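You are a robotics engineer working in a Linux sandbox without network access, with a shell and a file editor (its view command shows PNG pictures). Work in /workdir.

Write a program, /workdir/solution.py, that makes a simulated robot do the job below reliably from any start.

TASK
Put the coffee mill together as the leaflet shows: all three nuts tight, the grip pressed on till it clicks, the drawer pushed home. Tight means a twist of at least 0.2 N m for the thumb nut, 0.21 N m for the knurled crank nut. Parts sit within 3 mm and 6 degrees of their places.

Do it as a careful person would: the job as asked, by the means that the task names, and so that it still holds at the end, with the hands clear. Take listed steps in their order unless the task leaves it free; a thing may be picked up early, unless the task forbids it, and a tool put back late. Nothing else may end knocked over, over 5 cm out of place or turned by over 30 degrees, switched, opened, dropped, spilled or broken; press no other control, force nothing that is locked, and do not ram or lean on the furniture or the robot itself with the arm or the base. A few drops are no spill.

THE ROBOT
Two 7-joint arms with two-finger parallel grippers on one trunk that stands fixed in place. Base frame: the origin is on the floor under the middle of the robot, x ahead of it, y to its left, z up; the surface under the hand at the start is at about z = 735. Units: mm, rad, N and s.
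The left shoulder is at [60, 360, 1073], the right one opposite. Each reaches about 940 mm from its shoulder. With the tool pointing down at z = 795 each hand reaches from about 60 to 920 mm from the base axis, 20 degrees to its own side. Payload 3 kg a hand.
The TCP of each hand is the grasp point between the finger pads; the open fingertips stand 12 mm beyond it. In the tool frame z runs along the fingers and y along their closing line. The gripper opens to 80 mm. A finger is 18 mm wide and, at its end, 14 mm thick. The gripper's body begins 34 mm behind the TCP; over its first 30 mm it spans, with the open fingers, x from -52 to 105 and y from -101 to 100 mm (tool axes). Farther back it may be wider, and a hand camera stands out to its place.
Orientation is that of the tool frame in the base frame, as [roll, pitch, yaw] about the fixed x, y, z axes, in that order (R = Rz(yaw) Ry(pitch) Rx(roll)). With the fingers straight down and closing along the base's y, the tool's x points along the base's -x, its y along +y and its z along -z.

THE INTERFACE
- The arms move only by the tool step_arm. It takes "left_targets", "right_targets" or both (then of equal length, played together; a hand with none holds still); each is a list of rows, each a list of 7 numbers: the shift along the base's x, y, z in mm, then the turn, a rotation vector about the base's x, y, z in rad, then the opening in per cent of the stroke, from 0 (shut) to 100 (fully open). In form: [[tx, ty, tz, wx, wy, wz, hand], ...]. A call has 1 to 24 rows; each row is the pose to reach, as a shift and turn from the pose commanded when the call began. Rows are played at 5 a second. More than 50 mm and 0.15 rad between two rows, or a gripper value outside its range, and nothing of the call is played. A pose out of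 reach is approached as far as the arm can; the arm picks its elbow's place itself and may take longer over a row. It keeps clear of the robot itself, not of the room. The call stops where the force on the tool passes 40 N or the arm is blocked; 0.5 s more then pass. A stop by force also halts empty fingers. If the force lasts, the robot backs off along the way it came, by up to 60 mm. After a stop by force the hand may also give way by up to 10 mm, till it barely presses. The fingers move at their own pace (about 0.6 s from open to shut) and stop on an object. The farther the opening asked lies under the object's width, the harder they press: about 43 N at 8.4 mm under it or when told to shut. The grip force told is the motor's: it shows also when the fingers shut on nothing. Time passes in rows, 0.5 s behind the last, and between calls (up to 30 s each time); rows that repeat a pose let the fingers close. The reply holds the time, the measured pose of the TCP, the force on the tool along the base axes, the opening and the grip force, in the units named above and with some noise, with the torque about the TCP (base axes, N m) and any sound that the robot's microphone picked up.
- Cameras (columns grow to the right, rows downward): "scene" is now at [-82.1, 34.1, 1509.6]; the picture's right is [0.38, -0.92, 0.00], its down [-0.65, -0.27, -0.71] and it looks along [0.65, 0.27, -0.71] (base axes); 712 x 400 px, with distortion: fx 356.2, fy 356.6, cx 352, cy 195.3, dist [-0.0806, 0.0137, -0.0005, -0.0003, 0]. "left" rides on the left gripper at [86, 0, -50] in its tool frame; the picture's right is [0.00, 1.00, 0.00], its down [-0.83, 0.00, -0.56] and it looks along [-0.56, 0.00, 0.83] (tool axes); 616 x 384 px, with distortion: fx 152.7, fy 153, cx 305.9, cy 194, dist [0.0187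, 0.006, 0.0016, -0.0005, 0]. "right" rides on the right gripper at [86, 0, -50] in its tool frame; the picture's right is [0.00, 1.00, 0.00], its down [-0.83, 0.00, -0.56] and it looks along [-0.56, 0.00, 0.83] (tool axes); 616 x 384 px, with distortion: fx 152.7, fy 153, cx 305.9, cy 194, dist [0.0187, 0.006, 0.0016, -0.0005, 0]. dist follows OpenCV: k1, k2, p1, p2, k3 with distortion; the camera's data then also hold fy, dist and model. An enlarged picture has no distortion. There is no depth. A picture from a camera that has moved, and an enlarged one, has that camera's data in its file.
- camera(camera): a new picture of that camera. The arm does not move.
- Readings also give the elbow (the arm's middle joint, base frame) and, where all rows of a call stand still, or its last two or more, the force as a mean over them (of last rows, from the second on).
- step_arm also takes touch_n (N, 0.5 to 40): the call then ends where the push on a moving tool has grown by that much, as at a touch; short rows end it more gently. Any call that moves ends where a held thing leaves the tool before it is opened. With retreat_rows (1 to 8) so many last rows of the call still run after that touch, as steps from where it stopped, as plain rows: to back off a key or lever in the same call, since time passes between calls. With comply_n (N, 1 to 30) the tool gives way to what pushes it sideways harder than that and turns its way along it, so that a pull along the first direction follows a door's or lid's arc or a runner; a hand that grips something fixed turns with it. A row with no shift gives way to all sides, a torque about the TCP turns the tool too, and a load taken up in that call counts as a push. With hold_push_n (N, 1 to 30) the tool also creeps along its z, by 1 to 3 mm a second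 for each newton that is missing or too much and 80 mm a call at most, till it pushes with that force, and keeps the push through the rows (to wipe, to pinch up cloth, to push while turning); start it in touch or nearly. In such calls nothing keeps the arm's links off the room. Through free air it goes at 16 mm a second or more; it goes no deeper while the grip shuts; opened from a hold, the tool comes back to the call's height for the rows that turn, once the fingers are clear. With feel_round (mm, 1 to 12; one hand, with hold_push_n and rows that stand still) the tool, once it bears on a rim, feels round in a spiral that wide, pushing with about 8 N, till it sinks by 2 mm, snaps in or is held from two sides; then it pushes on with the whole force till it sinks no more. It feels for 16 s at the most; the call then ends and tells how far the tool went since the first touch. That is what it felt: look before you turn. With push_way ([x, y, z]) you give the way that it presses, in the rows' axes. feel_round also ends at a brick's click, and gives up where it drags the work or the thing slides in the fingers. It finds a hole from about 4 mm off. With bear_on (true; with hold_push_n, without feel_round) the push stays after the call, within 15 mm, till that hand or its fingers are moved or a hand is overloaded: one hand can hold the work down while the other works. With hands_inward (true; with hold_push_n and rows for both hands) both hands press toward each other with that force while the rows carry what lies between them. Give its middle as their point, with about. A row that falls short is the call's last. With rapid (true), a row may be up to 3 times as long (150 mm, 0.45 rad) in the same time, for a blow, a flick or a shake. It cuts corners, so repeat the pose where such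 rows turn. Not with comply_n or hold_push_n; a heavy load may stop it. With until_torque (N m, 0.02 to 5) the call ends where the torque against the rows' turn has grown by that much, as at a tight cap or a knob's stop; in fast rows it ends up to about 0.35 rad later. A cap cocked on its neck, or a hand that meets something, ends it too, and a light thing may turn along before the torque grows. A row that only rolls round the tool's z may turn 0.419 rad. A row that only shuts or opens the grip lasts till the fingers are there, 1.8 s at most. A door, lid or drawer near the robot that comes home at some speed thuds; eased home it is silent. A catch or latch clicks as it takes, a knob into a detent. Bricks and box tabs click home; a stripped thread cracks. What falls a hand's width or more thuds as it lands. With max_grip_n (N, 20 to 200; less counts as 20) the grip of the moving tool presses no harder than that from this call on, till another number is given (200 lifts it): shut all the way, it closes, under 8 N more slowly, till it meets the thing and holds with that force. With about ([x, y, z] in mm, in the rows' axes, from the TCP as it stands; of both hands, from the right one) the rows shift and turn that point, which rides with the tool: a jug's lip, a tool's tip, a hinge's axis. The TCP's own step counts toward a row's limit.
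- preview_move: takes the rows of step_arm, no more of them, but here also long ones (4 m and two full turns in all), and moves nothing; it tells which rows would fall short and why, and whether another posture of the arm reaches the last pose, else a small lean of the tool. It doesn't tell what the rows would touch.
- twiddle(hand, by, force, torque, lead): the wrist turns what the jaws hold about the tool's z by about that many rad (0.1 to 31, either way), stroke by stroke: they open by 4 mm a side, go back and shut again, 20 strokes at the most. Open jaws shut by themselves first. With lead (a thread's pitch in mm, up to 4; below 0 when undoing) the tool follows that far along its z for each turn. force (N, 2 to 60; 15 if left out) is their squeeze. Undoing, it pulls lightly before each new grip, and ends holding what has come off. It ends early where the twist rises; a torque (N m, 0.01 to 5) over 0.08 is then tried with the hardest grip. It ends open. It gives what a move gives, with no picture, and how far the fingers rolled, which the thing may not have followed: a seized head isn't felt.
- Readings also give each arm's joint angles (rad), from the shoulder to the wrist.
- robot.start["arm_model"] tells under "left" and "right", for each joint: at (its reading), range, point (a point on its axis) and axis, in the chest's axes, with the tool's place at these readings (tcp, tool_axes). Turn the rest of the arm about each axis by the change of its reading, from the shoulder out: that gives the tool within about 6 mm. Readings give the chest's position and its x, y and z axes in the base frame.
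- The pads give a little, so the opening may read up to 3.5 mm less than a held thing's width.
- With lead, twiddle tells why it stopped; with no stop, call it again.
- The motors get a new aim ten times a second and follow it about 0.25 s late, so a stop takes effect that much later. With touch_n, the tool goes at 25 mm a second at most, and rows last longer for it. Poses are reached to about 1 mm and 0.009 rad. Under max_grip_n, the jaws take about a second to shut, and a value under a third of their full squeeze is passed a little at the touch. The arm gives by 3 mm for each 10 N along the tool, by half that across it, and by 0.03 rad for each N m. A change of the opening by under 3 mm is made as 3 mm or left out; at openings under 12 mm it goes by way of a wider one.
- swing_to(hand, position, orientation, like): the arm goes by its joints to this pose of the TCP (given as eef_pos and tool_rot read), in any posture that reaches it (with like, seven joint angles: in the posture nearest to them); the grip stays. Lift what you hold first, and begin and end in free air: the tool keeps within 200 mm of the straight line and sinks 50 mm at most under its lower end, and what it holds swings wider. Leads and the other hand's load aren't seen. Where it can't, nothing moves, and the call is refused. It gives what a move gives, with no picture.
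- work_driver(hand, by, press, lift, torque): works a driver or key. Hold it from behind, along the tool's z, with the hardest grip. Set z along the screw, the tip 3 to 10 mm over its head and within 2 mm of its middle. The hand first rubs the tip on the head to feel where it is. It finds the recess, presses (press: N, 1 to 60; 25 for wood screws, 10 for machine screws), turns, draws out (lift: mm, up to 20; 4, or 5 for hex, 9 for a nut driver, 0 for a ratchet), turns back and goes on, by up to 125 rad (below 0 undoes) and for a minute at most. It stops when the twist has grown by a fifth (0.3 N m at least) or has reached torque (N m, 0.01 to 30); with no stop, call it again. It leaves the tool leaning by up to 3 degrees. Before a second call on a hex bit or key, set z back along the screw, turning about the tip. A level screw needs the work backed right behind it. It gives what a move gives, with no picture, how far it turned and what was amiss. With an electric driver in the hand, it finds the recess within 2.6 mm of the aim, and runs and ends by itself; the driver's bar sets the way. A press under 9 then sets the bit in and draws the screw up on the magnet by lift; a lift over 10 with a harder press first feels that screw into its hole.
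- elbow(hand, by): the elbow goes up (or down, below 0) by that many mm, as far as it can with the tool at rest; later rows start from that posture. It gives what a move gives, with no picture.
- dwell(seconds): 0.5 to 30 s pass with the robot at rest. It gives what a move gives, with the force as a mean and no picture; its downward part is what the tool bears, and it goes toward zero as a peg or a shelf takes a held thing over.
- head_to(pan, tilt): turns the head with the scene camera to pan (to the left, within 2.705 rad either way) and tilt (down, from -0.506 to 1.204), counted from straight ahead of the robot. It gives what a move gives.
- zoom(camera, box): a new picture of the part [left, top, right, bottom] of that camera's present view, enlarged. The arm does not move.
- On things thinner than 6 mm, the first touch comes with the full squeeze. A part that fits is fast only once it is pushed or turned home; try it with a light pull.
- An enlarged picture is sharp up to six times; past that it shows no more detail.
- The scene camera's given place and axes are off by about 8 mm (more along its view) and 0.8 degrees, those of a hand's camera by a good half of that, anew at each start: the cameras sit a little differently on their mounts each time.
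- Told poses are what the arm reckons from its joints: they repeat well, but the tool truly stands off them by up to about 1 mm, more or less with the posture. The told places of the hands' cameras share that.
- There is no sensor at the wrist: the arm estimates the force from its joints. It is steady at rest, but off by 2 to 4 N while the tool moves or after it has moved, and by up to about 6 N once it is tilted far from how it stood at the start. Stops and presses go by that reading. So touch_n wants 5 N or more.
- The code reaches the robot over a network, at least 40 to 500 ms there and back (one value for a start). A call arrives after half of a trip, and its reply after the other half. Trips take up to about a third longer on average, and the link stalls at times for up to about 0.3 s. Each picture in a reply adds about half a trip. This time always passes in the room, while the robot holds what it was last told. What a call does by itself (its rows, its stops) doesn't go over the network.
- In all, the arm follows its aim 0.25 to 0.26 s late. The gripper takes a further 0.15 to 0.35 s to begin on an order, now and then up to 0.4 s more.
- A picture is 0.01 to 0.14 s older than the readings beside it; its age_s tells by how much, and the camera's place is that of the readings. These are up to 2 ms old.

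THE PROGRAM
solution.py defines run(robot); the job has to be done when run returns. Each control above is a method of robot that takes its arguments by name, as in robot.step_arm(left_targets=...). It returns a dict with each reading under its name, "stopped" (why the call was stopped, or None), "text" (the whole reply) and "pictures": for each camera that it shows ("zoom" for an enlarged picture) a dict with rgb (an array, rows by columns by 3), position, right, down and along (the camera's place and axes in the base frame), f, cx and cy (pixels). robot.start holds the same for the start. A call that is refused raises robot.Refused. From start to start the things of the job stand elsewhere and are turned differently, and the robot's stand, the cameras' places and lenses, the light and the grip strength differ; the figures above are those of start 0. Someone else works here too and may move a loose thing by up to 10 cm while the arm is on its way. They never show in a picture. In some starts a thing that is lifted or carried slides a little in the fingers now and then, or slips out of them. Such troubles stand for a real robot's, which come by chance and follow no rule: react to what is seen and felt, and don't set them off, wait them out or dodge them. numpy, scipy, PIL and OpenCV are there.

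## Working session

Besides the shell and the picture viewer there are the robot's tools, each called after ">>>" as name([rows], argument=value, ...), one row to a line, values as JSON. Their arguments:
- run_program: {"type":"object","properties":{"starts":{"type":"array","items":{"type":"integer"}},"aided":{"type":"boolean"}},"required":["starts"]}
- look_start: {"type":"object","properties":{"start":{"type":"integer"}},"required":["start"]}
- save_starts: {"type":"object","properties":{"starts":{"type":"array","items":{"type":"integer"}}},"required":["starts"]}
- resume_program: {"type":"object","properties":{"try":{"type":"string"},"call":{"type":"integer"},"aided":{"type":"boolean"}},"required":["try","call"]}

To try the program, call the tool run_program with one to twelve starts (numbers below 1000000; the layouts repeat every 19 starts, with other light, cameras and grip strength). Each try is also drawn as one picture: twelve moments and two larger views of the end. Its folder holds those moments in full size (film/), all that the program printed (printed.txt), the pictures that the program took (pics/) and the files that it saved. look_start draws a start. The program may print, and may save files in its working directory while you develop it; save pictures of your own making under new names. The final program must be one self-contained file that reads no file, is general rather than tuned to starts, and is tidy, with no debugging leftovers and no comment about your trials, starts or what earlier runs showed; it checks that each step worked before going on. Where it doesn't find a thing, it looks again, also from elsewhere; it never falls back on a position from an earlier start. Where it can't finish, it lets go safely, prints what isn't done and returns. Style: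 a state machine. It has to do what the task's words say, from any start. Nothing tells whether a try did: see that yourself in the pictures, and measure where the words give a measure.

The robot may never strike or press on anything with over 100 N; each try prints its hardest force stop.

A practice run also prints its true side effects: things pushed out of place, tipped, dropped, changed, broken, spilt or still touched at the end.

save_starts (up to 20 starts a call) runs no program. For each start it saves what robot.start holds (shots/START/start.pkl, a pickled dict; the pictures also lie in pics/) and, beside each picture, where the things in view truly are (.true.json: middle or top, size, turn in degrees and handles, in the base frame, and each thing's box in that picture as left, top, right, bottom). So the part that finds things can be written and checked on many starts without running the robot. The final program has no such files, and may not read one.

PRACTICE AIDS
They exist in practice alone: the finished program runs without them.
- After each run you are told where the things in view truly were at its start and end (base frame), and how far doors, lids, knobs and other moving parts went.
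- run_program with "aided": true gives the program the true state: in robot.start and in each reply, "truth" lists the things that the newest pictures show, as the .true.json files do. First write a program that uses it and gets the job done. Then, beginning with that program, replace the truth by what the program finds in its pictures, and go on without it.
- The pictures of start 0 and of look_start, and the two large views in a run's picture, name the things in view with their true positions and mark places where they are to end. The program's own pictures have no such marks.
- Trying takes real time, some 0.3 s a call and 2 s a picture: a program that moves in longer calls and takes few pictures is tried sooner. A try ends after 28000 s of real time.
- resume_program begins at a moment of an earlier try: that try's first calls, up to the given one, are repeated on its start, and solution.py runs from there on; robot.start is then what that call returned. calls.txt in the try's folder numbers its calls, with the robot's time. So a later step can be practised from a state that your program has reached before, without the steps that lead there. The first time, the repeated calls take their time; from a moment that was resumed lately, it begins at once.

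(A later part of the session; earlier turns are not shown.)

View /tmp/m.png

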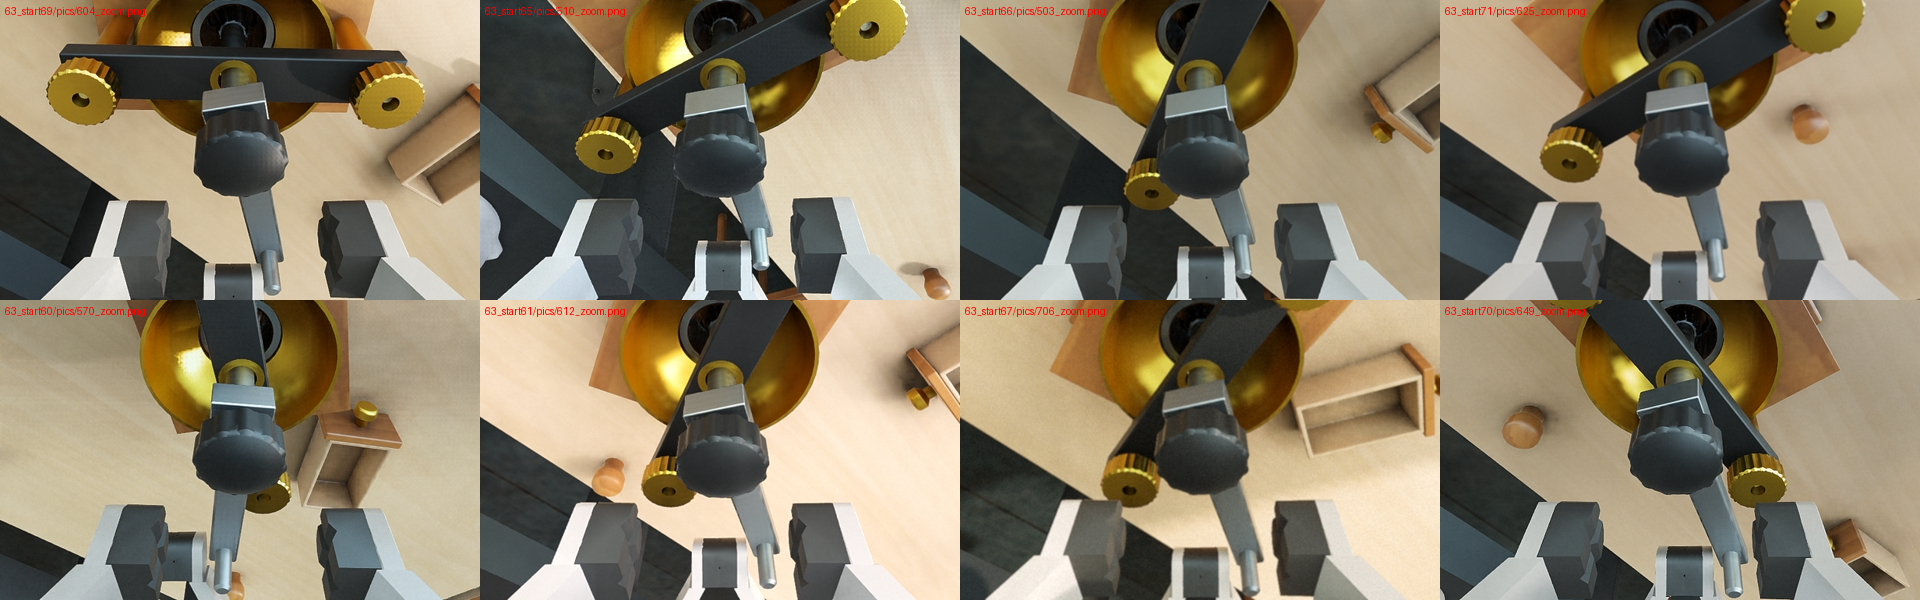

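```bash
cd /workdir; wc -l src/*; cat src/g_job.py
```

```text
   221 src/a_geom.py
    81 src/b_parts.py
   175 src/c_see.py
   279 src/c_zfind.py
   194 src/d_arm.py
    66 src/e_plan.py
   106 src/f_parts.py
   829 src/g_job.py
   189 src/h_states.py
  2140 total


# ---------------------------------------------------------------- planning, looking and handling

IN_HAND = np.array([3, 0.3, 3, 0.02, 0.1, 0.02])
FIXED = (0.15, 0.15, 0.15, 0.002, 0.002, 0.002)
ON_SEAT = (0.7, 0.7, 3, 0.03, 0.03, 0.05)
THREAD_PITCH, STROKE = 1.0, 0.6
STIFF_TWIST, CRANK_TWIST, THUMB_TWIST = 0.13, 0.28, 0.32
KNURL_FLATS, REFUSALS = 28.0, 10
CRANK_LEVER = 0.085     # m from the spindle to where the helping hand stops the crank


class Lost(Trouble):
    """A thing is not where it was thought to be."""

    def __init__(self, thing, how="is not where it was"):
        super().__init__(f"the {thing.kind} {how}")
        self.thing = thing


class Awry(Trouble):
    """A held part has shifted so far that its pose is not known."""


class Plan(NamedTuple):
    cost: float
    arm: Arm = None
    grasp: Grasp = None
    goal: np.ndarray = None     # the seat, in the frame of what the part sits on, or a place on the table
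    direct: bool = True


def best_of(plans):
    return min([Plan(np.inf), *plans], key=lambda plan: plan.cost)


class Skills:
    def __init__(self, robot):
        self.robot, self.reading = robot, robot.start
        self.arms = [Arm(self, "left"), Arm(self, "right")]
        self.things = {}
        self.top, self.missing, self.snapped = None, [], False

    def call(self, name, **arguments):
        try:
            reply = getattr(self.robot, name)(**arguments)
        except self.robot.Refused as refusal:
            raise Trouble(f"the robot refused: {refusal}")
        if "left_eef_pos" in reply:
            self.reading = reply
        self.snapped |= any(line.startswith("heard") and ("snap" in line or "click" in line) for line in reply["text"].splitlines())
        return reply

    def standing(self, *without):
        """The things whose places are known."""
        return [thing for thing in self.things.values()
                if thing not in without and (thing.on_mill or thing not in self.missing)]

    def cloud(self, *without):
        return np.vstack([thing.cloud for thing in self.standing(*without) if thing.held is None])

    def other(self, arm):
        return self.arms[arm is self.arms[0]]

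    def base(self, part):
        return self.things[STEPS[part.name][0]]

    def park(self, arm):
        arm.cramped = False
        try:
            if arm.off(arm.rest) > 30:
                arm.move(*route(arm, arm.rest, self.cloud()), arm.rest, within=15)
        except Trouble:
            if arm.load or not arm.cramped:
                raise
            arm.swing(arm.rest, REST_JOINTS)

    def travel(self, arm, goal):
        """Takes a hand to a pose, coming down slowly; the other arm gets out of the way first."""
        if "helper" not in self.things:
            self.park(self.other(arm))
            if arm.cramped and not arm.load:
                self.park(arm)
        if arm.off(arm.rest) < 30:
            arm.raise_elbow()
        arm.move(*route(arm, goal, self.cloud()), within=20)
        if arm.off(goal) > 1.5:
            arm.move(goal, pace=12, touch_n=15)

    # ------------------------------------------------------------ planning

    def make_plan(self, part):
        """The best way to fit a part, or else to set it down so that it can be taken up better."""
        cloud, how, known = self.cloud(part), part.handling, {}

        def cost(arm, T, grasp, wider=15, least=3.0, rises=(0, 45, 100)):
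            T, opening = T @ grasp.T, grasp.width + wider
            key = (arm.side, opening, (np.round(T, 2) + 0.0).tobytes())
            if key not in known:
                known[key] = trouble_at(arm, T, opening, cloud, least, rises) + tilt_of(T @ DOWN)
            return known[key]

        def seatings(arm, grasp):
            for turn in ROUND if tipped(part.T) else how.turns:
                seat = STEPS[part.name][1] @ flat(yaw=turn)
                T = self.base(part).T @ seat
                if part.kind == "drawer":
                    yield Plan(cost(arm, T @ flat(y=-DRAWER_CLEAR), grasp)
                               + cost(arm, T @ flat(y=-DRAWER_HELD), grasp, rises=(0, 45)), arm, grasp, seat)
                else:
                    yield Plan(cost(arm, raised(T, max(how.deep, 0) + 3), grasp, 8, 0.2), arm, grasp, seat)

        def rightings(arm, grasp):
            """Ways to set a tipped part down so that it falls upright, or from its head onto its side."""
            for pitch in PITCHES + (0.97,):
                T = grounded(part.shape, hold(pitch=pitch) @ inv(grasp.T), TABLE)
                T = raised(T, max(0, 3.5 - over_table(T @ grasp.T, 0)))
                short = abs(tilt_of(T) - (PI / 2 if tilt_of(part.T) > 2.2 else 0))
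                for spot, yaw in product(spots[:3], ROUND[::2]) if short < (0.65 if part.kind == "crank" else 0.4) else ():
                    goal = flat(*spot, 0, yaw) @ T
                    yield Plan(cost(arm, goal, grasp) + 14 * max(0, short - 0.17), arm, grasp, goal, False)

        def finish(T):
            return best_of(plan._replace(cost=plan.cost + cost(plan.arm, T, plan.grasp)) for plan in endings)

        spots = list(self.free_spots(part, cloud))
        grasps, carries, ways = how.grasps, how.carries, seatings
        if tipped(part.T):
            grasps, carries, ways = part.turning_grasps(), [], seatings if part.kind == "spindle" else rightings
        endings = [plan for plan in (best_of(ways(arm, grasp)) for arm in self.arms for grasp in grasps) if plan.arm]
        best = finish(part.T)
        if best.cost < 9 or not endings or part.kind == "spindle" and not tipped(part.T):
            return best
        takes = [Plan(cost(arm, part.T, grasp) + 3 * (grasp.width < 10), arm, grasp) for arm in self.arms for grasp in grasps + carries]
        takes = sorted((plan for plan in takes if np.isfinite(plan.cost)), key=lambda plan: plan.cost)[:6]
        relay = Plan(np.inf)
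        for spot, yaw in product(spots, ROUND[::2]):
            T = flat(*spot, 0, yaw) @ part.set_on_table(tipped(part.T))
            then = finish(T).cost
            if then < min(relay.cost, best.cost - 3):
                relay = best_of([relay] + [Plan(take.cost + cost(take.arm, T, take.grasp) + then, take.arm, take.grasp, T, False)
                                           for take in takes])
        return relay if relay.arm else best

    def rate_spots(self, part, cloud, spots):
        """How roomy and how handy for both arms places on the table are, and whether the part fits there."""
        radius = np.linalg.norm((part.cloud - part.middle)[:, :2], axis=1).max()
        room = cKDTree(cloud[:, :2]).query(spots)[0] - radius
        tall = cKDTree(cloud[cloud[:, 2] > TABLE + 40, :2]).query(spots)[0]
        edge = inside_by(self.top, spots) - radius
        far = np.max([np.linalg.norm(spots - arm.shoulder[:2], axis=-1) for arm in self.arms], 0)
        score = np.minimum(room, 50) + np.minimum(tall, 130) / 2 + np.minimum(edge, 70) - np.maximum(far, 690) / 3
        return score, (room > 15) & (edge > 15)

    def free_spots(self, part, cloud, count=5):
        (x0, y0), (x1, y1) = self.top.min(0), self.top.max(0)
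        spots = np.stack(np.meshgrid(np.arange(x0, x1, 15), np.arange(y0, y1, 15)), -1).reshape(-1, 2)
        score, fits = self.rate_spots(part, cloud, spots)
        score[~fits] = -np.inf
        while count and np.isfinite(score.max()):
            spot, count = spots[score.argmax()], count - 1
            score[np.linalg.norm(spots - spot, axis=1) < 80] = -np.inf
            yield spot

    def topple_plan(self, part):
        """The best stroke of the shut fingertips that tips a part over towards its foot."""
        others, cloud, points, plans = self.cloud(part), self.cloud(), part.cloud, []
        across, centre = part.T[:3, np.ptp(part.shape.ends, axis=0)[:2].argmin()], points.mean(0)
        for way in unit(np.array([-part.T[:3, 2]] if tilt_of(part.T) < 2.2 else [across, -across]) * (1, 1, 0)):
            hinge, ahead = np.cross((0, 0, 1), way), (points - centre) @ way
            band = abs((points - centre) @ hinge) < 9
            top, foot = points[band, 2].max(), ahead[points[:, 2] < points[:, 2].min() + 1.5].max()
            height = top - 0.15 * (top - TABLE)
            contact = np.r_[(centre + way * ahead[band & (points[:, 2] > height)].min())[:2], height]
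            pivot = flat(*(centre + way * foot)[:2], TABLE)
            swept = np.vstack([apply(about(pivot, share * min(tilt_of(part.T), PI / 2) * hinge), points) for share in (0.4, 0.7, 1)])
            if (cKDTree(others).query(swept)[0] < 2.5).mean() > 0.005 or inside_by(self.top, swept).min() < 0:
                continue
            angles = np.linspace(0, np.arctan2(foot, centre[2] - TABLE) + 0.45, 4)
            path = [contact - 12 * way] + [apply(about(pivot, angle * hinge), contact) for angle in angles]
            for arm, yaw, pitch in product(self.arms, ROUND[::6] + np.arctan2(way[1], way[0]), PITCHES):
                hand = hold(yaw=yaw, pitch=pitch)
                stroke = [pose(point - fingertips(hand, way - (0, 0, 1))) @ hand for point in path]
                plans.append(Plan(trouble_at(arm, stroke[0], 0, cloud, 2) + trouble_at(arm, stroke[-1], 0, others, 2, (0, 45))
                                  + 2 * abs(pitch) + 2 * abs(hand[:3, 1] @ way), arm, goal=stroke))
        return best_of(plans)

    def shove_plan(self, part):
        """The best stroke of the shut fingertips that pushes a hemmed-in part towards open table."""
        others, cloud, points, middle = self.cloud(part), self.cloud(), part.cloud[:, :2], part.middle[:2]
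        tree, plans, steps = cKDTree(others[:, :2]), [], np.arange(0, 130, 10)
        for heading in ROUND:
            way, side = rot((0, 0, heading))[:2, :2].T
            path = points + way * steps[:, None, None]
            edge, brushes = inside_by(self.top, path).min(1), np.cumsum((tree.query(path)[0] < 3).mean(1))
            worth = self.rate_spots(part, others, middle + way * steps[:, None])[0]
            gain = np.where((edge >= min(20, edge[0])) & (brushes < 0.6), (worth - worth[0]) / 5 - 6 * brushes, 0)
            behind = ((points - middle)[abs((points - middle) @ side) < 12] @ way).min() - 21
            for arm, yaw, pitch in product(self.arms, ROUND[::2], PITCHES) if gain.max() > 0 else ():
                start = hold(*middle + behind * way, TABLE + 17, yaw, pitch)
                cost = trouble_at(arm, start, 0, cloud, 2)
                for k in range(3, len(steps), 3) if np.isfinite(cost) else ():
                    end = flat(*(steps[k] + 10) * way) @ start
                    if gain[k] <= 0 or not np.isfinite(trouble_at(arm, end, 0, others, 2, (0,))):
                        break
                    plans.append(Plan(cost / 2 - gain[k], arm, goal=(start, end)))
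        return best_of(plans)

    def give_way_plan(self, case):
        """The best stroke of the shut fingertips that pushes the mill away from the part that is wanted."""
        cloud, plans = self.cloud(), []

        def gap(shift):
            return PLINTH.distance(apply(inv(pose(shift) @ case.T), self.part.cloud)).min()

        for heading, far in product(ROUND, (40, 70)) if gap((0, 0, 0)) < 60 else ():
            way = rot((0, 0, heading))[:, 0]
            square, gain = abs(way @ case.T[:3, :2]), gap(far * way) - gap(0 * way)
            if square.max() > 0.85 and gain > 15 and self.slides_freely(far * way[:2]):
                T = pose(far * way) @ case.T
                contact = apply(case.T, (0, 0, DECK - 18)) - way / (square / (73.9, 57.8)).max()
                worth = gain / 8 - self.mill_cost(T)
                for arm, yaw, pitch in product(self.arms, ROUND[::6] + heading, PITCHES):
                    hand = hold(yaw=yaw, pitch=pitch)
                    start, touch, end = (pose(contact + s * way - fingertips(hand, way)) @ hand for s in (-14, 0, far))
                    plans.append(Plan(trouble_at(arm, start, 0, cloud, 2) + strain(arm, end) - worth
                                      + trouble_at(arm, touch, 0, cloud[cloud[:, 2] > TABLE + DECK + 3], 6), arm, goal=(start, end)))
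        return best_of(plans)

    def mill_cost(self, T):
        """How awkward a place for the mill is: for the arms' reach, and for putting the drawer in."""
        near, far = sorted(np.linalg.norm(arm.shoulder[:2] - T[:2, 3]) for arm in self.arms)
        fixed = np.vstack([self.things[name].cloud for name in ("leaflet", "block")])
        front = min(trouble_at(arm, T @ STEPS["drawer"][1] @ flat(y=-DRAWER_CLEAR) @ grasp.T, 72, fixed, 3)
                    for arm in self.arms for grasp in HANDLING["drawer"].grasps)
        return max(0, near - 680) / 8 + max(0, far - 960) / 8 + min(front, 20)

    def slides_freely(self, shift):
        """Whether the mill can be slid that far over the table without meeting anything."""
        case, loose = self.things["case"], self.cloud(*[thing for thing in self.things.values() if thing.on_mill])
        room = [PLINTH.distance(apply(inv(flat(*s * shift) @ case.T), loose)) for s in np.linspace(0, 1, 9)]
        return (inside_by(self.top, apply(flat(*shift) @ case.T, corners_of(PLINTH))).min() > 10
                and (np.min(room, 0) > np.minimum(12, room[0] - 1)).all())

    def way_down(self, arm):
        """A plan to put the load out of the hand: the spindle into its block, any other part onto the table."""
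        part, cloud = arm.load, self.cloud()
        if part.kind == "spindle":
            places = [raised(self.things["block"].T, BLOCK)]
        else:
            places = [flat(*spot) @ part.set_on_table(tipped(part.T)) for spot in self.free_spots(part, cloud)]
        goals = [about(flat(*middle_of(part.shape, T)), (0, 0, yaw)) @ T for T in places for yaw in ROUND[::2]]
        return best_of(Plan(trouble_at(arm, raised(T, 3) @ inv(part.held), arm.width + 14, cloud, 3), arm, goal=T, direct=False)
                       for T in goals)

    def vantage(self, arms, point, far, earlier=(), side=None):
        """Brings a hand's camera to look at a point from that far, by choice from one side and not as it did earlier."""
        cloud, plans = self.cloud(), []
        for arm, yaw, pitch in product(arms, ROUND[::2], (0, 0.35)):
            T = hold(*point, yaw, pitch) @ flat(far / 6 - 28, 0, -far)
            eye = (T @ arm.mount)[:3, 3]
            hidden = to_segment(cloud, eye, point + 30 * unit(eye - point)).min() < 15
            hidden += 2 * (side is not None and unit(eye - point) @ side < 0.15)
            stale = sum(max(0, 1 - np.linalg.norm(eye - view.T[:3, 3]) / 250) for view in earlier)
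            way = np.linalg.norm((T - arm.T)[:3, 3]) / 400
            plans.append(Plan(trouble_at(arm, T, 80, cloud, 10, (0, 30)) + 4 * hidden + 6 * stale + pitch + way, arm, goal=T))
< truncated lines 279-543 >
...nd z < 15 and -100 < y < 0:
                    arm.go(flat(*(-100 - y) * case.T[:2, 1]) @ arm.T, pace=5)
            arm.go(arm.over(arm.T, TABLE + 230), pace=12)
        self.free_crank(self.other(arm))

    def hover(self, part, grasp, extra=0):
        """The hand's pose over a grasp, with the fingertips just clear of the part."""
        T = part.T @ grasp.T
        return raised(T, part.cloud[:, 2].max() + 18 - T[2, 3] + extra)

    def approach(self, arm, part, grasp):
        """Looks closely at a part and what the hand will pass; returns the view and how far any of them was off."""
        arm.opening = grasp.width + 15
        self.travel(arm, self.hover(part, grasp, 60))
        near = [thing for thing in self.standing(part, self.things["leaflet"]) if not thing.sighted
                and np.delete(gaps(arm, part.T @ grasp.T, arm.opening, thing.cloud), -4).min() < 14]
        before = [thing.cloud for thing in (part, *near)]
        view = self.locate(arm, part)
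        for thing in near:
            with suppress(Lost):
                self.locate(arm, thing)
        return view, max(abs(thing.cloud - cloud).max() for thing, cloud in zip((part, *near), before))

    def pick(self, arm, part, grasp, earlier):
        arm.move(self.hover(part, grasp), pace=12, touch_n=12)
        self.locate(arm, part, [earlier])
        if arm.go(part.T @ grasp.T, pace=5, touch_n=9):
            raise Lost(part, "is not free to be taken")
        arm.jaws(0)
        if abs(arm.width - grasp.width) > 2.5:
            raise Lost(part, "is not between the fingers")
        part.held, part.width, part.share, arm.load = inv(arm.T) @ part.T, arm.width, 0.85, part
        if part.kind != "hopper":
            view = self.portrait(arm, part, part.T)
            T, share = refine(part.shape, part.T, [view], (1, 1, 0.15, 0.01, 0.01, 0.05), pose(part.T[:3, 3]))
            part.held, part.share = inv(arm.T) @ T, max(share, 0.6)
        arm.move(raised(arm.T, 30), pace=10)
        self.check_load(arm)

    def release(self, arm, wider=9):
        part = arm.load
        part.T = arm.T @ part.held
        part.held = arm.load = None
        arm.jaws(arm.width + wider)

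    def set_down(self, arm, T):
        part = arm.load
        self.travel(arm, raised(T @ inv(part.held), 25))
        with suppress(Awry):
            self.check_load(arm)
        arm.move(raised(T @ inv(part.held), 10), pace=8, touch_n=12)
        arm.go(raised(T @ inv(part.held), -1.5), pace=2, touch_n=6)
        self.release(arm, 14)
        part.T = T
        arm.move(raised(arm.T, 60), pace=15)

    def shove(self, arm, thing, stroke):
        arm.opening = 0
        self.travel(arm, stroke[0])
        arm.go(*stroke[1:], pace=4, touch_n=18 if thing.on_mill else 10)
        moved = flat(*(arm.T - stroke[0])[:2, 3]) @ thing.T
        if thing.on_mill:
            self.shift_mill(flat(*-12 * unit((stroke[-1] - stroke[0])[:2, 3])) @ moved)
        else:
            thing.T = moved
        arm.go(pose(10 * unit((stroke[0] - stroke[-1])[:3, 3] * (1, 1, 0))) @ arm.T, pace=10)
        arm.move(raised(arm.T, 50), pace=12)

    def lower(self, arm, seat):
        """Lowers the load onto its seat; where it catches, it is lifted and tried again along a fine spiral."""
        part = arm.load
        base, how, rise = self.base(part), part.handling, part.handling.rise

        def left():
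            return (inv(base.T @ seat) @ arm.T @ part.held)[2, 3]

        self.travel(arm, raised(base.T @ seat @ inv(part.held), rise + 1))
        for pecks in (12, 25, 45):
            self.check_load(arm)
            self.sight_seat(arm, part)
            aim = spot = centre = base.T @ seat @ inv(part.held)
            arm.move(raised(aim, rise), pace=8)
            peck, caught = 0, np.inf
            while peck < pecks:
                arm.go(raised(aim, how.deep), pace=1.6, touch_n=9 if peck % 2 else 6)
                note(f"down {peck}", inv(base.T @ seat) @ arm.T @ part.held)
                if left() < how.drop:
                    break
                if left() < caught - 0.8:
                    peck, caught, centre = 0, left(), spot
                peck += 1
                spot = flat(*0.32 * peck ** 0.5 * rot((0, 0, 2.4 * peck))[0, :2]) @ centre
                aim = about(base.T @ seat, (0, 0, SWAY.get(part.kind, 0) * peck ** 0.5 * (0, 1, -1)[peck % 3])) @ spot
                arm.go(raised(aim, left() + 2.5))
            self.check_load(arm)
            note("seen", inv(base.T @ seat) @ arm.T @ part.held)
            if left() < how.drop and tilt_of(part.T) < 0.08:
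                return
            rise = min(how.rise, left() + 8)
            arm.move(raised(arm.T, rise - left()), pace=5)
        raise Trouble(f"the {part.kind} does not go onto its seat")

    def slide_in(self, arm, seat):
        """Sets the drawer's back end into the case's opening and slides it part of the way in."""
        part, case = arm.load, self.things["case"]

        def out(far, high=1.0):
            return case.T @ seat @ flat(0, -far, high) @ inv(part.held)

        self.travel(arm, out(DRAWER_CLEAR, 4))
        for _ in range(4):
            self.check_load(arm)
            self.sight_seat(arm, part)
            arm.move(out(97, 2.5), out(95), pace=8)
            arm.go(out(DRAWER_HELD), pace=3, touch_n=6)
            note("slid", inv(case.T @ seat) @ arm.T @ part.held)
            self.check_load(arm)
            self.sight_seat(arm, part)
            note("seen", inv(case.T @ seat) @ arm.T @ part.held)
            if (inv(case.T @ seat) @ part.T)[1, 3] > -DRAWER_HELD - 10:
                return
            arm.move(out(100), pace=5)
        raise Trouble("the drawer does not go into the case")

    def tighten(self, arm, nut, seat, turn, rounds):
        """Runs a nut down its thread by calls of `turn`, with a look before each, till it sits and is tight."""
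        (grasp, width), tight = nut.handling.grasps[0], False
        for _ in range(rounds):
            self.travel(arm, raised(self.base(nut).T @ seat @ grasp, 32))
            left = self.inspect(arm, nut, seat)
            if tight and left < 2.5:
                return
            arm.opening, goal = width + 12, self.base(nut).T @ seat
            if arm.go(flat(*nut.T[:2, 3] - goal[:2, 3], max(left - 2, 0)) @ goal @ grasp, pace=5, touch_n=9):
                raise Trouble("the hand does not get round the nut")
            tight = turn(arm)
            arm.go(raised(arm.T, 25), pace=12)
        raise Trouble(f"the {nut.kind} nut does not come tight")

    def twiddle(self, arm):
        """Turns a thumb nut by up to three turns; tells whether it came tight."""
        stop = self.call("twiddle", hand=arm.side, by=19.0, force=35, torque=THUMB_TWIST, lead=THREAD_PITCH)["stopped"]
        arm.opening = arm.width
        arm.unwind()
        return "twist" in (stop or "") or "too hard" in (stop or "")

    def stroke(self, arm, middle):
        """Turns the crank nut by one stroke, so short that the hand stays clear of the helping one, which feels the twist.

        Returns the greatest twist, and whether the nut refused to follow the fingers."""
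        helper, wide = self.other(arm), arm.opening
        lever = CRANK_LEVER * unit(np.cross((helper.T - middle)[:3, 3], (0, 0, 1)))
        arm.go(middle @ flat(yaw=-STROKE))
        arm.jaws(0)
        idle, narrowest, twists, left, refused = helper.force, arm.width, [], 2 * STROKE, False
        while left > 0.05 and not refused:
            if abs(arm.width - HANDLING["knurled"].grasps[0].width) > 2.5:
                raise Trouble("the crank nut is not between the fingers")
            step = min(left, 0.5 if twists and max(twists) < STIFF_TWIST else 0.2)
            stop = arm.go(arm.T @ flat(z=THREAD_PITCH * step / (2 * PI), yaw=step), swing=0.12)
            twists.append((helper.force - idle) @ lever)
            left, narrowest = left - step, min(narrowest, arm.width)
            slipping = not KNURL_FLATS - 0.5 < arm.width < narrowest + 0.45
            refused = bool(stop) or slipping or np.linalg.norm(arm.force[:2]) > 14
            note(f"step {step:.2f} H {twists[-1]:.2f} M {arm.read('wrist_torque')[2]} w {arm.width} F {arm.force} {refused}", inv(middle) @ arm.T)
        arm.jaws(wide)
        return max(twists), refused

    def ratchet(self, refusals, arm):
        """Turns the crank nut up to its next stiff stroke; it is tight once it has refused many hard ones."""
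        middle = arm.T
        for _ in range(12):
            twist, refused = self.stroke(arm, middle)
            if refused or twist > STIFF_TWIST:
                refusals.append(refused and twist > CRANK_TWIST)
                break
            refusals.clear()
        arm.go(middle)
        return sum(refusals) >= REFUSALS

    def crank_stop(self, arm, crank):
        """Where a hand's shut fingertips best stand in the way of the crank's end."""
        yaw, plans = arm.bearing(crank), []
        for aside in (0, -0.35, 0.35):
            if abs(wrap(yaw + aside + PI - yaw_of(crank))) > 0.33:
                place = flat(*crank[:3, 3], yaw + aside) @ flat(-91, 0, 12)
                goal = hold(*place[:3, 3], arm.bearing(place), -0.9)
                plans.append(Plan(strain(arm, goal) + abs(aside), arm, goal=goal))
        return best_of(plans)

    def block_crank(self, arm):
        """Sets a hand as a stop for the crank, so that the spindle cannot turn along with its nut."""
        goal = self.crank_stop(arm, self.things["crank"].T).goal
        if goal is None:
            raise Trouble("the free hand does not reach the crank")
        self.park(self.other(arm))
        arm.stretch_to(arm.over(goal @ flat(z=-80), TABLE + 340))
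        arm.opening = 0
        self.travel(arm, goal @ flat(z=-80))
        self.things["helper"] = Thing("helper", goal)
        arm.move(goal @ flat(z=-25), pace=12)
        arm.move(goal, pace=5, touch_n=12)

    def free_crank(self, arm):
        if "helper" in self.things:
            self.park(self.other(arm))
            arm.move(arm.T @ flat(z=-100), pace=12)
            del self.things["helper"]

    def sight_crank(self, arm):
        """Measures which way the crank points, from over its nut; returns the hand's pose round that nut."""
        crank, nut = self.things["crank"], self.things["knurled"]
        grasp = flat(yaw=arm.bearing(nut.T) + arm.sign * TWIST_MIDDLE) @ nut.handling.grasps[0].T
        self.travel(arm, raised(pose(nut.T[:3, 3]) @ grasp, 70))
        self.sight_mill(arm, nut.T[:3, 3])
        hub = flat(*(self.base(crank).T @ STEPS["crank"][1])[:3, 3])
        view = self.view(arm, hub[:3, 3], 95, crank)
        droops, spread = ((0,), (1, 1, 0.3, 0.004, 0.004, 0.03)) if nut.done else ((0, 0.1), (1, 1, 0.5, 0.01, 0.05, 0.03))
        turns = [about(hub, (0, 0, yaw)) @ about(hub, (0, droop, 0)) for yaw in np.arange(0, 2 * PI, 0.03) for droop in droops]
        T, share = best_fit(crank.shape, search(crank.shape, hub, [view], XY, 1, 1, turns)[:3], [view], spread)
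        if share < 0.45:
            raise Trouble("the crank is not to be seen")
        crank.T = T
        return pose(nut.T[:3, 3]) @ grasp

    def align_crank(self, arm):
        """Turns the crank by its tight nut till it lies along the bridge."""
        case, crank, wide = self.things["case"], self.things["crank"], HANDLING["knurled"].grasps[0].width + 12
        for near in (0.02, 0.02, 0.025, 0.03, 0.04, 0.04, 0.04):
            arm.opening = wide
            middle = self.sight_crank(arm)
            turn = wrap(yaw_of(case.T) - yaw_of(crank.T))
            note(f"crank off {np.degrees(turn):.1f}", crank.T)
            if abs(turn) < near:
                crank.T = flat(*crank.T[:3, 3], yaw_of(crank.T))
                return
            arm.move(raised(middle, 30) @ flat(yaw=turn / 2), pace=12)
            if arm.go(middle @ flat(yaw=turn / 2), pace=5, touch_n=9):
                raise Trouble("the hand does not get round the nut")
            arm.jaws(0)
            arm.go(middle @ flat(yaw=-turn / 2), swing=0.08, until_torque=CRANK_TWIST)
            arm.jaws(wide)
            arm.go(raised(arm.T, 30), pace=12)
        raise Trouble("the crank does not come to lie along the bridge")

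    def drag_mill(self, arm, shift):
        """Slides the mill over the table by its bridge."""
        case = self.things["case"]
        grasp = min((hold(side * 31, 0, SHOULDER + 14.5, (side < 0) * PI) for side in (-1, 1)), key=lambda T: strain(arm, case.T @ T))
        arm.opening = 34
        self.travel(arm, raised(case.T @ grasp, 45))
        self.sight_mill(arm, (case.T @ grasp)[:3, 3])
        if arm.go(case.T @ grasp, pace=5, touch_n=9):
            raise Trouble("the hand does not get round the bridge")
        arm.jaws(0)
        start = arm.T
        arm.go(raised(start, 3), flat(*shift, 3) @ start, flat(*shift) @ start, pace=4)
        note(f"dragged {arm.force}", inv(start) @ arm.T)
        arm.jaws(34)
        self.shift_mill(flat(*(arm.T - start)[:2, 3]) @ case.T)
        arm.move(raised(arm.T, 45), pace=12)
        self.sight_mill(arm, (case.T @ grasp)[:3, 3])

    def press_on(self, arm, grip, seat, grasp):
        """Takes hold of the grip on its pin and presses it down, harder each time, till it clicks."""
        arm.opening = grasp.width + 12
        self.travel(arm, raised(self.base(grip).T @ seat @ grasp.T, 40))
        left = self.inspect(arm, grip, seat)
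        goal = self.base(grip).T @ seat @ grasp.T
        if arm.go(raised(goal, max(left, 0)), pace=5, touch_n=9):
            raise Trouble("the hand does not get round the grip")
        arm.jaws(0)
        for push in (13, 20, 27, 33):
            arm.go(raised(goal, -16), pace=1.2, touch_n=push)
            note(f"pressed {push} {arm.force} {self.snapped}", inv(goal) @ arm.T)
            if self.snapped:
                break
        arm.jaws(grasp.width + 12)
        arm.move(raised(arm.T, 40), pace=12)
        if not self.snapped:
            raise Trouble("the grip does not click")

    def push_home(self, arm, drawer, seat):
        """Pushes on the drawer's knob with the shut fingers till the drawer is in."""
        case = self.things["case"]
        for force in (7, 14, 25):
            home = case.T @ seat
            push = self.pushing_pose(arm, home)
            start = home @ flat(y=-np.linalg.norm((drawer.T - home)[:2, 3]) - 14) @ push
            arm.opening = 0
            self.travel(arm, start)
            arm.go(home @ flat(y=0.3 * force) @ push, pace=4, touch_n=force)
            note(f"pushed {force}", inv(home) @ arm.T @ inv(push))
            arm.move(start, raised(start, 45), pace=12)
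            self.vantage([arm], apply(home, KNOB), 150, side=-home[:3, 1])
            if self.inspect(arm, drawer, seat) < 1.5:
                return
        raise Trouble("the drawer does not go home")
```

```bash
cd /workdir; cat src/c_zfind.py
```

```text
# ---------------------------------------------------------------- finding things on the table

# The heights of each thing's level edges, and the angle after which it looks the same again.
LEVELS = dict(leaflet=(0, 88), case=(DECK,), drawer=(37.5,), hopper=(45,), bridge=(10,), stand=(BLOCK,),
              crank=(10,), ring=(27,), thumb=(BLOCK,), grip=(24.6,), knurled=(16,))
PERIODS = dict(leaflet=2 * PI, case=PI, drawer=2 * PI, bridge=PI, stand=PI / 2, crank=2 * PI, ring=PI, spindle=PI / 2)
# Bounds on how much lighter, redder and yellower than the table round it a small part looks (logarithms).
TINTS = dict(thumb=((-1.4, -0.15, 0.02), (0.3, 0.24, 3)), knurled=((-5, -1, -1), (-0.4, 0.1, 0.18)),
             grip=((-1.3, 0.08, 0.18), (-0.1, 0.6, 0.8)), ring=((-5, -1, -1), (-0.2, 0.2, 0.25)),
             bridge=((-5, -1, -1), (-0.15, 0.05, 0.06)), crank=((-5, -1, -1), (1, 0.18, 0.25)))
# The likeness in two views from which on a part counts as recognised.
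SURE = dict(ring=0.38, spindle=0.33, hopper=0.5, bridge=0.52, thumb=0.42, crank=0.37, knurled=0.4, grip=0.42, drawer=0.45)
# The tilt at which a round part lies on its side.
LYING = dict(ring=PI / 2, spindle=1.65, hopper=1.15, thumb=PI / 2, knurled=PI / 2, grip=1.33)
# The faces, by the ways they point, on which any other part may come to lie.
FACES = dict(bridge=((0, 1, 0),), crank=((0, 1, 0), (0, -1, 0), (0, 0, 1)), drawer=((1, 0, 0), (-1, 0, 0), (0, 1, 0), (0, 0, 1)))
ON_TABLE = (5, 5, 0.5, 0.003, 0.003, 0.1)
TIPPED = (5, 5, 0.7, 0.04, 0.04, 0.1)
LEANING = (5, 5, 1.5, 0.15, 0.15, 0.15)
CAMERA_PLAY = (0.25, 0.25, 0.25, 0.001, 0.001, 0.001)
XY = np.eye(3)[:2]


def kind_of(name):
    return name.rstrip("12")


def heading_of(T):
    return np.arctan2(T[1, 0], T[0, 0])


def tipped(T):
    return tilt_of(T) > 0.6


def grounded(shape, T, level=0.0):
    return raised(T, level - apply(T, shape.skin)[:, 2].min())


def middle_of(shape, T):
    return apply(T, shape.ends.mean(0))


def spins(kind, T):
    """The turns to try for a part whose round body does not show its heading."""
    return [about(T, (0, 0, a)) for a in np.arange(0, PERIODS[kind] if kind in ("ring", "spindle") else 0.01, 0.1)]


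def settle(shape, T, views, reaches=(8, 5, 4, 3, 2.5)):
    """Refines the pose of a thing that rests on something level."""
    return refine(shape, T, views, TIPPED if tipped(T) else ON_TABLE, pose(middle_of(shape, T)), reaches)


class Chart:
    """Pictures laid together on level planes over a rectangle of the table; `stations` groups them by viewpoint."""

    CELL = 2.0

    def __init__(self, stations, low, high):
        self.stations, self.views, self.fields = stations, sum(stations, []), {}
        self.cells = np.dstack(np.meshgrid(*[np.arange(a, b, self.CELL) for a, b in zip(low, high)], [TABLE]))
        self.allowed = np.ones(self.cells.shape[:2], bool)

    def table_top(self):
        """The corners of the table's top, as far as it is seen: it lies between the sharpest steps in lightness."""
        light = np.max([sample(view.image, view.project(self.cells)).sum(2) for view in self.views], 0)
        dim, ends = 0.4 * np.median(light), []
        light[light == 0] = dim
        for strip, places in ((light.T, self.cells[0, :, 0]), (light[:, :light.shape[1] // 2], self.cells[:, 0, 1])):
            profile = np.pad(np.percentile(strip, 70, 1), 3, constant_values=dim)
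            steps, half = profile[6:] - profile[:-6], len(places) // 2
            ends.append((places[steps[:half].argmax()] + 10, places[half + steps[half:].argmin()] - 10))
        return np.array(list(product(*ends)))[[0, 1, 3, 2]]

    def explain(self, shape, T):
        """Takes a known thing out of the pictures, and its place out of the search."""
        self.fields = {}
        self.allowed &= inside_by(cv2.convexHull(apply(T, shape.skin)[:, :2].astype(np.float32))[:, 0], self.cells) < -5
        for view in self.views:
            view.blinds.append((shape, T))

    def field(self, level):
        if level not in self.fields:
            size = 2 * np.array(self.cells.shape[1::-1])
            total, count = np.zeros((*size[::-1], 2), np.float32), np.full((*size[::-1], 1), 1e-3, np.float32)
            corner = self.cells[0, 0] + (-self.CELL / 4, -self.CELL / 4, level)
            plane = np.array([(self.CELL / 2, 0, 0, 0), (0, self.CELL / 2, 0, 0), (*corner, 1)]).T
            for view in self.views:
                image = cv2.warpPerspective(np.dstack([view.rgb, view.unhidden()]), view.matrix @ plane, size,
                                            flags=cv2.INTER_LINEAR | cv2.WARP_INVERSE_MAP)
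                seen = cv2.erode(image[..., 3], np.ones((9, 9)))
                x, y, w, h = cv2.boundingRect(seen)
                part = np.s_[y:y + h, x:x + w]
                if w:
                    total[part] += edge_field(image[part][..., :3], 1.4) * seen[part][..., None]
                    count[part] += seen[part][..., None]
            self.fields[level] = cv2.resize(cv2.GaussianBlur(total / count, (0, 0), 1.2), size // 2, interpolation=cv2.INTER_AREA)
        return self.fields[level]

    def match(self, edges, level):
        """For each cell, how well the edges at one level of a part that stands there agree with the pictures."""
        edges = edges[abs(edges[:, 2] - level) < 2.3]
        spots = np.round(edges[:, :2] / self.CELL).astype(int)
        half = abs(spots).max(0)
        stencil = np.zeros((*(2 * half[::-1] + 1), 2), np.float32)
        np.add.at(stencil, tuple((spots + half).T[::-1]), -doubled(edges[:, 3:5]) / len(edges))
        return sum(cv2.filter2D(self.field(level)[..., k], -1, stencil[..., k], borderType=cv2.BORDER_CONSTANT) for k in (0, 1))

    def peaks(self, score, apart, count):
        score, found = np.where(self.allowed, score, 0), []
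        while len(found) < count and score.max() > 0:
            found.append(np.unravel_index(score.argmax(), score.shape))
            score[np.linalg.norm(self.cells - self.cells[found[-1]], axis=2) < apart] = 0
        return found

    def clutter(self, count):
        """The places with the most edges that no known thing explains."""
        density = cv2.GaussianBlur(np.linalg.norm(self.field(8), axis=2) * self.allowed, (0, 0), 5)
        return [self.cells[at] for at in self.peaks(density - 0.07, 35, count)]

    def guesses(self, kind, count):
        """The likeliest poses of an upright thing."""
        shape = SHAPES[kind]
        edges = shape.outline(np.array([0, 0, 1e4]), 1.0)
        edges = edges[abs(edges[:, 5]) < 0.1]
        yaws = np.arange(0, 1e-3 if kind == "ring" else PERIODS.get(kind, 1e-3), 3.6 / abs(shape.ends[:, :2]).max())
        best, turn = np.zeros((2, *self.allowed.shape))
        for yaw in yaws[np.sin(yaws) < -0.6] if kind == "leaflet" else yaws:
            score = np.prod([self.match(carry(flat(yaw=yaw), edges), level).clip(0) for level in LEVELS[kind]], 0)
            turn, best = np.where(score > best, yaw, turn), np.maximum(best, score)
        return [flat(*self.cells[at], turn[at]) for at in self.peaks(best, min(6 + 0.6 * shape.ends[1, 0], 30), count)]

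    def fit(self, kind, T):
        """The likeness and the pose of an upright thing near a guess, from the station that shows it best."""
        shape, fits = SHAPES[kind], [(0.0, T)]
        turns = spins(kind, T)
        if kind == "leaflet":
            T = search(shape, T, self.views, T[:3, :2].T * [[1], [0.1]], 110, 3)[0]
        for station in self.stations:
            views = [view for view in station if view.inside(view.project(apply(T, shape.skin))).mean() > 0.1]
            if views:
                found = settle(shape, search(shape, T, views, XY, 8, 1, turns)[0], views, (4, 3, 2.5))[0]
                fits.append((likeness(shape, found, views) * tinted(kind, found, views), found))
        return max(fits, key=lambda fit: fit[0])

    def find(self, names, count, spots=()):
        """The names and poses of upright things, also tried at these spots; the best fits take their places first."""
        names, found = list(names), []
        fits = [(*self.fit(kind, T), kind) for kind in dict.fromkeys(map(kind_of, names))
                for T in self.guesses(kind, count) + [flat(*spot) for spot in spots]]
        for score, T, kind in sorted(fits, key=lambda fit: -fit[0]):
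            name = next((name for name in names if kind_of(name) == kind), None)
            free = self.allowed.flat[np.linalg.norm(self.cells - middle_of(SHAPES[kind], T), axis=2).argmin()]
            if name and free and score > (0.33 if kind == "leaflet" else 0.5):
                note(f"find {kind} {score:.2f} True", T)
                names.remove(name)
                found.append((name, T))
                self.explain(SHAPES[kind], T)
        return found


def likeness(shape, T, views):
    """The mean agreement of a thing's outline with the pictures' edges; a mere glimpse counts for less."""
    total, count = 0, len(shape.outline(apply(inv(T), views[0].T[:3, 3]), 2.0))
    seen = 0
    for view in views:
        E = view.outline(shape, T, 2.0)
        if len(E):
            total, seen = total + agreement(view, carry(T, E), np.zeros((1, 3)), 1)[0], seen + len(E)
    return total / max(seen, 0.7 * count)


def laid_on(shape, down):
    """The turn in which a thing comes to rest if it is set down with this direction of it pointing down."""
    planes = ConvexHull(shape.skin - shape.skin.mean(0)).equations
    for _ in range(20):
        down = planes[(planes[:, :3] @ down / -planes[:, 3]).argmax(), :3]
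    return rot(unit(np.cross(down, (1e-6, 0, -1))) * np.arccos(np.clip(-down[2], -1, 1)))


def resting_poses(kind, leaning=False):
    """The ways in which a part may rest by itself, or lean on something, with its middle over the origin."""
    shape = SHAPES[kind]
    if leaning and kind in LYING:
        tilts = (0.25, 0.45, 0.7, 1.0, 1.3, 1.5, 1.8) if kind == "spindle" else (0.4, 0.8, 1.2, 1.9, 2.3, 2.7)
        turns = [rot((0, tilt, 0)) for tilt in tilts]
    elif leaning:
        turns = [rot(side * axis) for side in (-1, 1) for axis in np.diag((0.4, 0.22, 0))[:2]]
    elif kind in LYING:
        rolls = PI / 2 + np.linspace(-0.7, 0.7, 5) if kind == "ring" else [0]
        turns = [rot((0, LYING[kind], 0)) @ rot((0, 0, roll)) for roll in rolls] + [np.eye(3), rot((PI, 0, 0))] * (kind != "spindle")
    else:
        turns = [np.eye(3)] + [laid_on(shape, face) for face in FACES[kind]]
    poses = [grounded(shape, pose(turn=turn) @ pose(-shape.ends.mean(0))) for turn in turns]
    return poses + [flat(z=BLOCK)] * (kind == "spindle" and not leaning)


def recognise(kind, spot, views, span, grain, leaning=False):
    """The likeness and the pose of a part near a spot, for each way it may rest or lean there; the best come first."""
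    shape, fits = SHAPES[kind], []
    views = [view for view in views if view.inside(view.project(spot), -20)]
    for rest in resting_poses(kind, leaning) if views else ():
        period = 2 * PI if abs(rest[2, 2]) < 0.999 else PERIODS.get(kind, 1e-3)
        step = min(1.5 * grain / abs(apply(rest, shape.skin)[:, :2]).max(), 0.25)
        turns = [about(flat(*spot), (0, 0, yaw)) for yaw in np.arange(0, period, step)]
        for start in search(shape, flat(*spot) @ rest, views, XY, span, grain, turns)[:2]:
            T = refine(shape, start, views, LEANING, pose(middle_of(shape, start)))[0] if leaning else settle(shape, start, views)[0]
            fits.append((likeness(shape, T, views) * tinted(kind, T, views), T))
            note(f"recognise {kind} {fits[-1][0]:.2f} {likeness(shape, T, views):.2f} {tint(kind, T, views)} lean {np.degrees(tilt_of(T)):.0f}", T)
    return sorted(fits, key=lambda fit: -fit[0])


def confirm(kind, guesses, first, second):
    """The likeness and the pose of the guess from one view that a view from another side bears out best."""
    shape, views, fits = SHAPES[kind], [first, second], []
    for T in guesses:
        ray = unit(first.T[:3, 3] - middle_of(shape, T))
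        start = search(shape, pose(7 * ray) @ T, [second], (ray, 0 * ray), 12, 1)[0]
        free = refine(shape, start, views, (3, 3, 3, 0.15, 0.15, 0.15), pose(middle_of(shape, start)))[0]
        sunk = max(0, TABLE - 2 - apply(free, shape.skin)[:, 2].min())
        level = [flat(*middle_of(shape, free)[:2], TABLE, heading_of(free) - heading_of(rest)) @ rest
                 for rest in resting_poses(kind) if abs(rest[2, 2]) > 0.97 and abs(T[2, 2]) > 0.9]
        lying = [(settle(shape, grounded(shape, free, TABLE), views)[0], 0.05)] if sunk and tipped(free) else []
        for found, doubt in [(free, 0.05 + sunk / 15)] + lying + [(settle(shape, rest, views)[0], 0) for rest in level]:
            alone = [refine(shape, found, [view], CAMERA_PLAY, reaches=(6, 3))[0] for view in views]
            fits.append((min(likeness(shape, seen, [view]) for seen, view in zip(alone, views)) - doubt, found))
            note(f"confirm {kind} {fits[-1][0]:.2f} {doubt} lean {np.degrees(tilt_of(found)):.0f}", found)
    return max(fits, key=lambda fit: (fit[0] - 0.25) * sum(len(view.outline(shape, fit[1], 1.0)) for view in views))


def facing(case, stations):
    """The case's pose, turned round if its label and the drawer's opening prove to lie on its other side."""
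    lines = [((x, -WALL, 15), (x, -WALL, 47)) for x in (-29.6, 29.6)] + [((x, -WALL, FLOOR), (x, -30, FLOOR)) for x in (-29.6, 29.6)]
    lines += [((-30, -57.8, z), (30, -57.8, z)) for z in (60, 73)] + [((x, -57.8, 60), (x, -57.8, 73)) for x in (-30, 30)]
    shape, marks, vote = SHAPES["case"], np.vstack([segment(*line, 1.5) for line in lines]), 0
    for views in stations:
        square = unit(apply(inv(case), views[0].T[:3, 3]) - (0, 0, 45))[1]
        T, share = settle(shape, search(shape, case @ flat(yaw=PI * (square > 0)), views, XY, 8, 1)[0], views)
        E = carry(T, marks[~shape.hides(marks[:, :3] - (0, 0.3, 0), apply(inv(T), views[0].T[:3, 3]))])
        for view in views if share > 0.5 and abs(square) > 0.35 else ():
            seen = E[view.inside(view.project(E[:, :3]))]
            if len(seen):
                vote -= square * (agreement(view, seen, np.zeros((1, 3)), 1)[0] - 0.22 * len(seen))
    if abs(vote) < 6:
        raise Trouble("the case's front cannot be told from its back")
    return case if vote > 0 else case @ flat(yaw=PI)


def colour(P, views):
    """The median colour of the pictures at these points, as logarithms of lightness, redness and yellowness."""
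    pixels = np.vstack([np.ones((1, 3))] + [sample(view.image, view.project(P)[None])[0][view.inside(view.project(P))] for view in views])
    red, green, blue = np.log(pixels + 5).T
    return np.median([(red + green + blue) / 3, red - green, green - blue], 1)


def tint(kind, T, views):
    shape = SHAPES[kind]
    middle = middle_of(shape, T)
    ring = [(*middle[:2] + 42 * rot((0, 0, a))[0, :2], apply(T, shape.skin)[:, 2].min()) for a in np.arange(0, 2 * PI, 0.1)]
    return colour(middle + 0.8 * (apply(T, shape.skin) - middle), views) - colour(np.array(ring), views)


def tinted(kind, T, views):
    """Whether what lies at a pose has the colour of that part."""
    if kind not in TINTS:
        return True
    low, high = TINTS[kind]
    found = tint(kind, T, views)
    return bool((found > low).all() and (found < high).all())


def inside_by(corners, P):
    """How far points lie inside a convex polygon."""
    along = unit(np.roll(corners, -1, 0) - corners)
    inward = np.c_[-along[:, 1], along[:, 0]]
    inward *= np.sign(((corners.mean(0) - corners) * inward).sum(1))[:, None]
    return (P[..., :2] @ inward.T - (corners * inward).sum(1)).min(-1)
```

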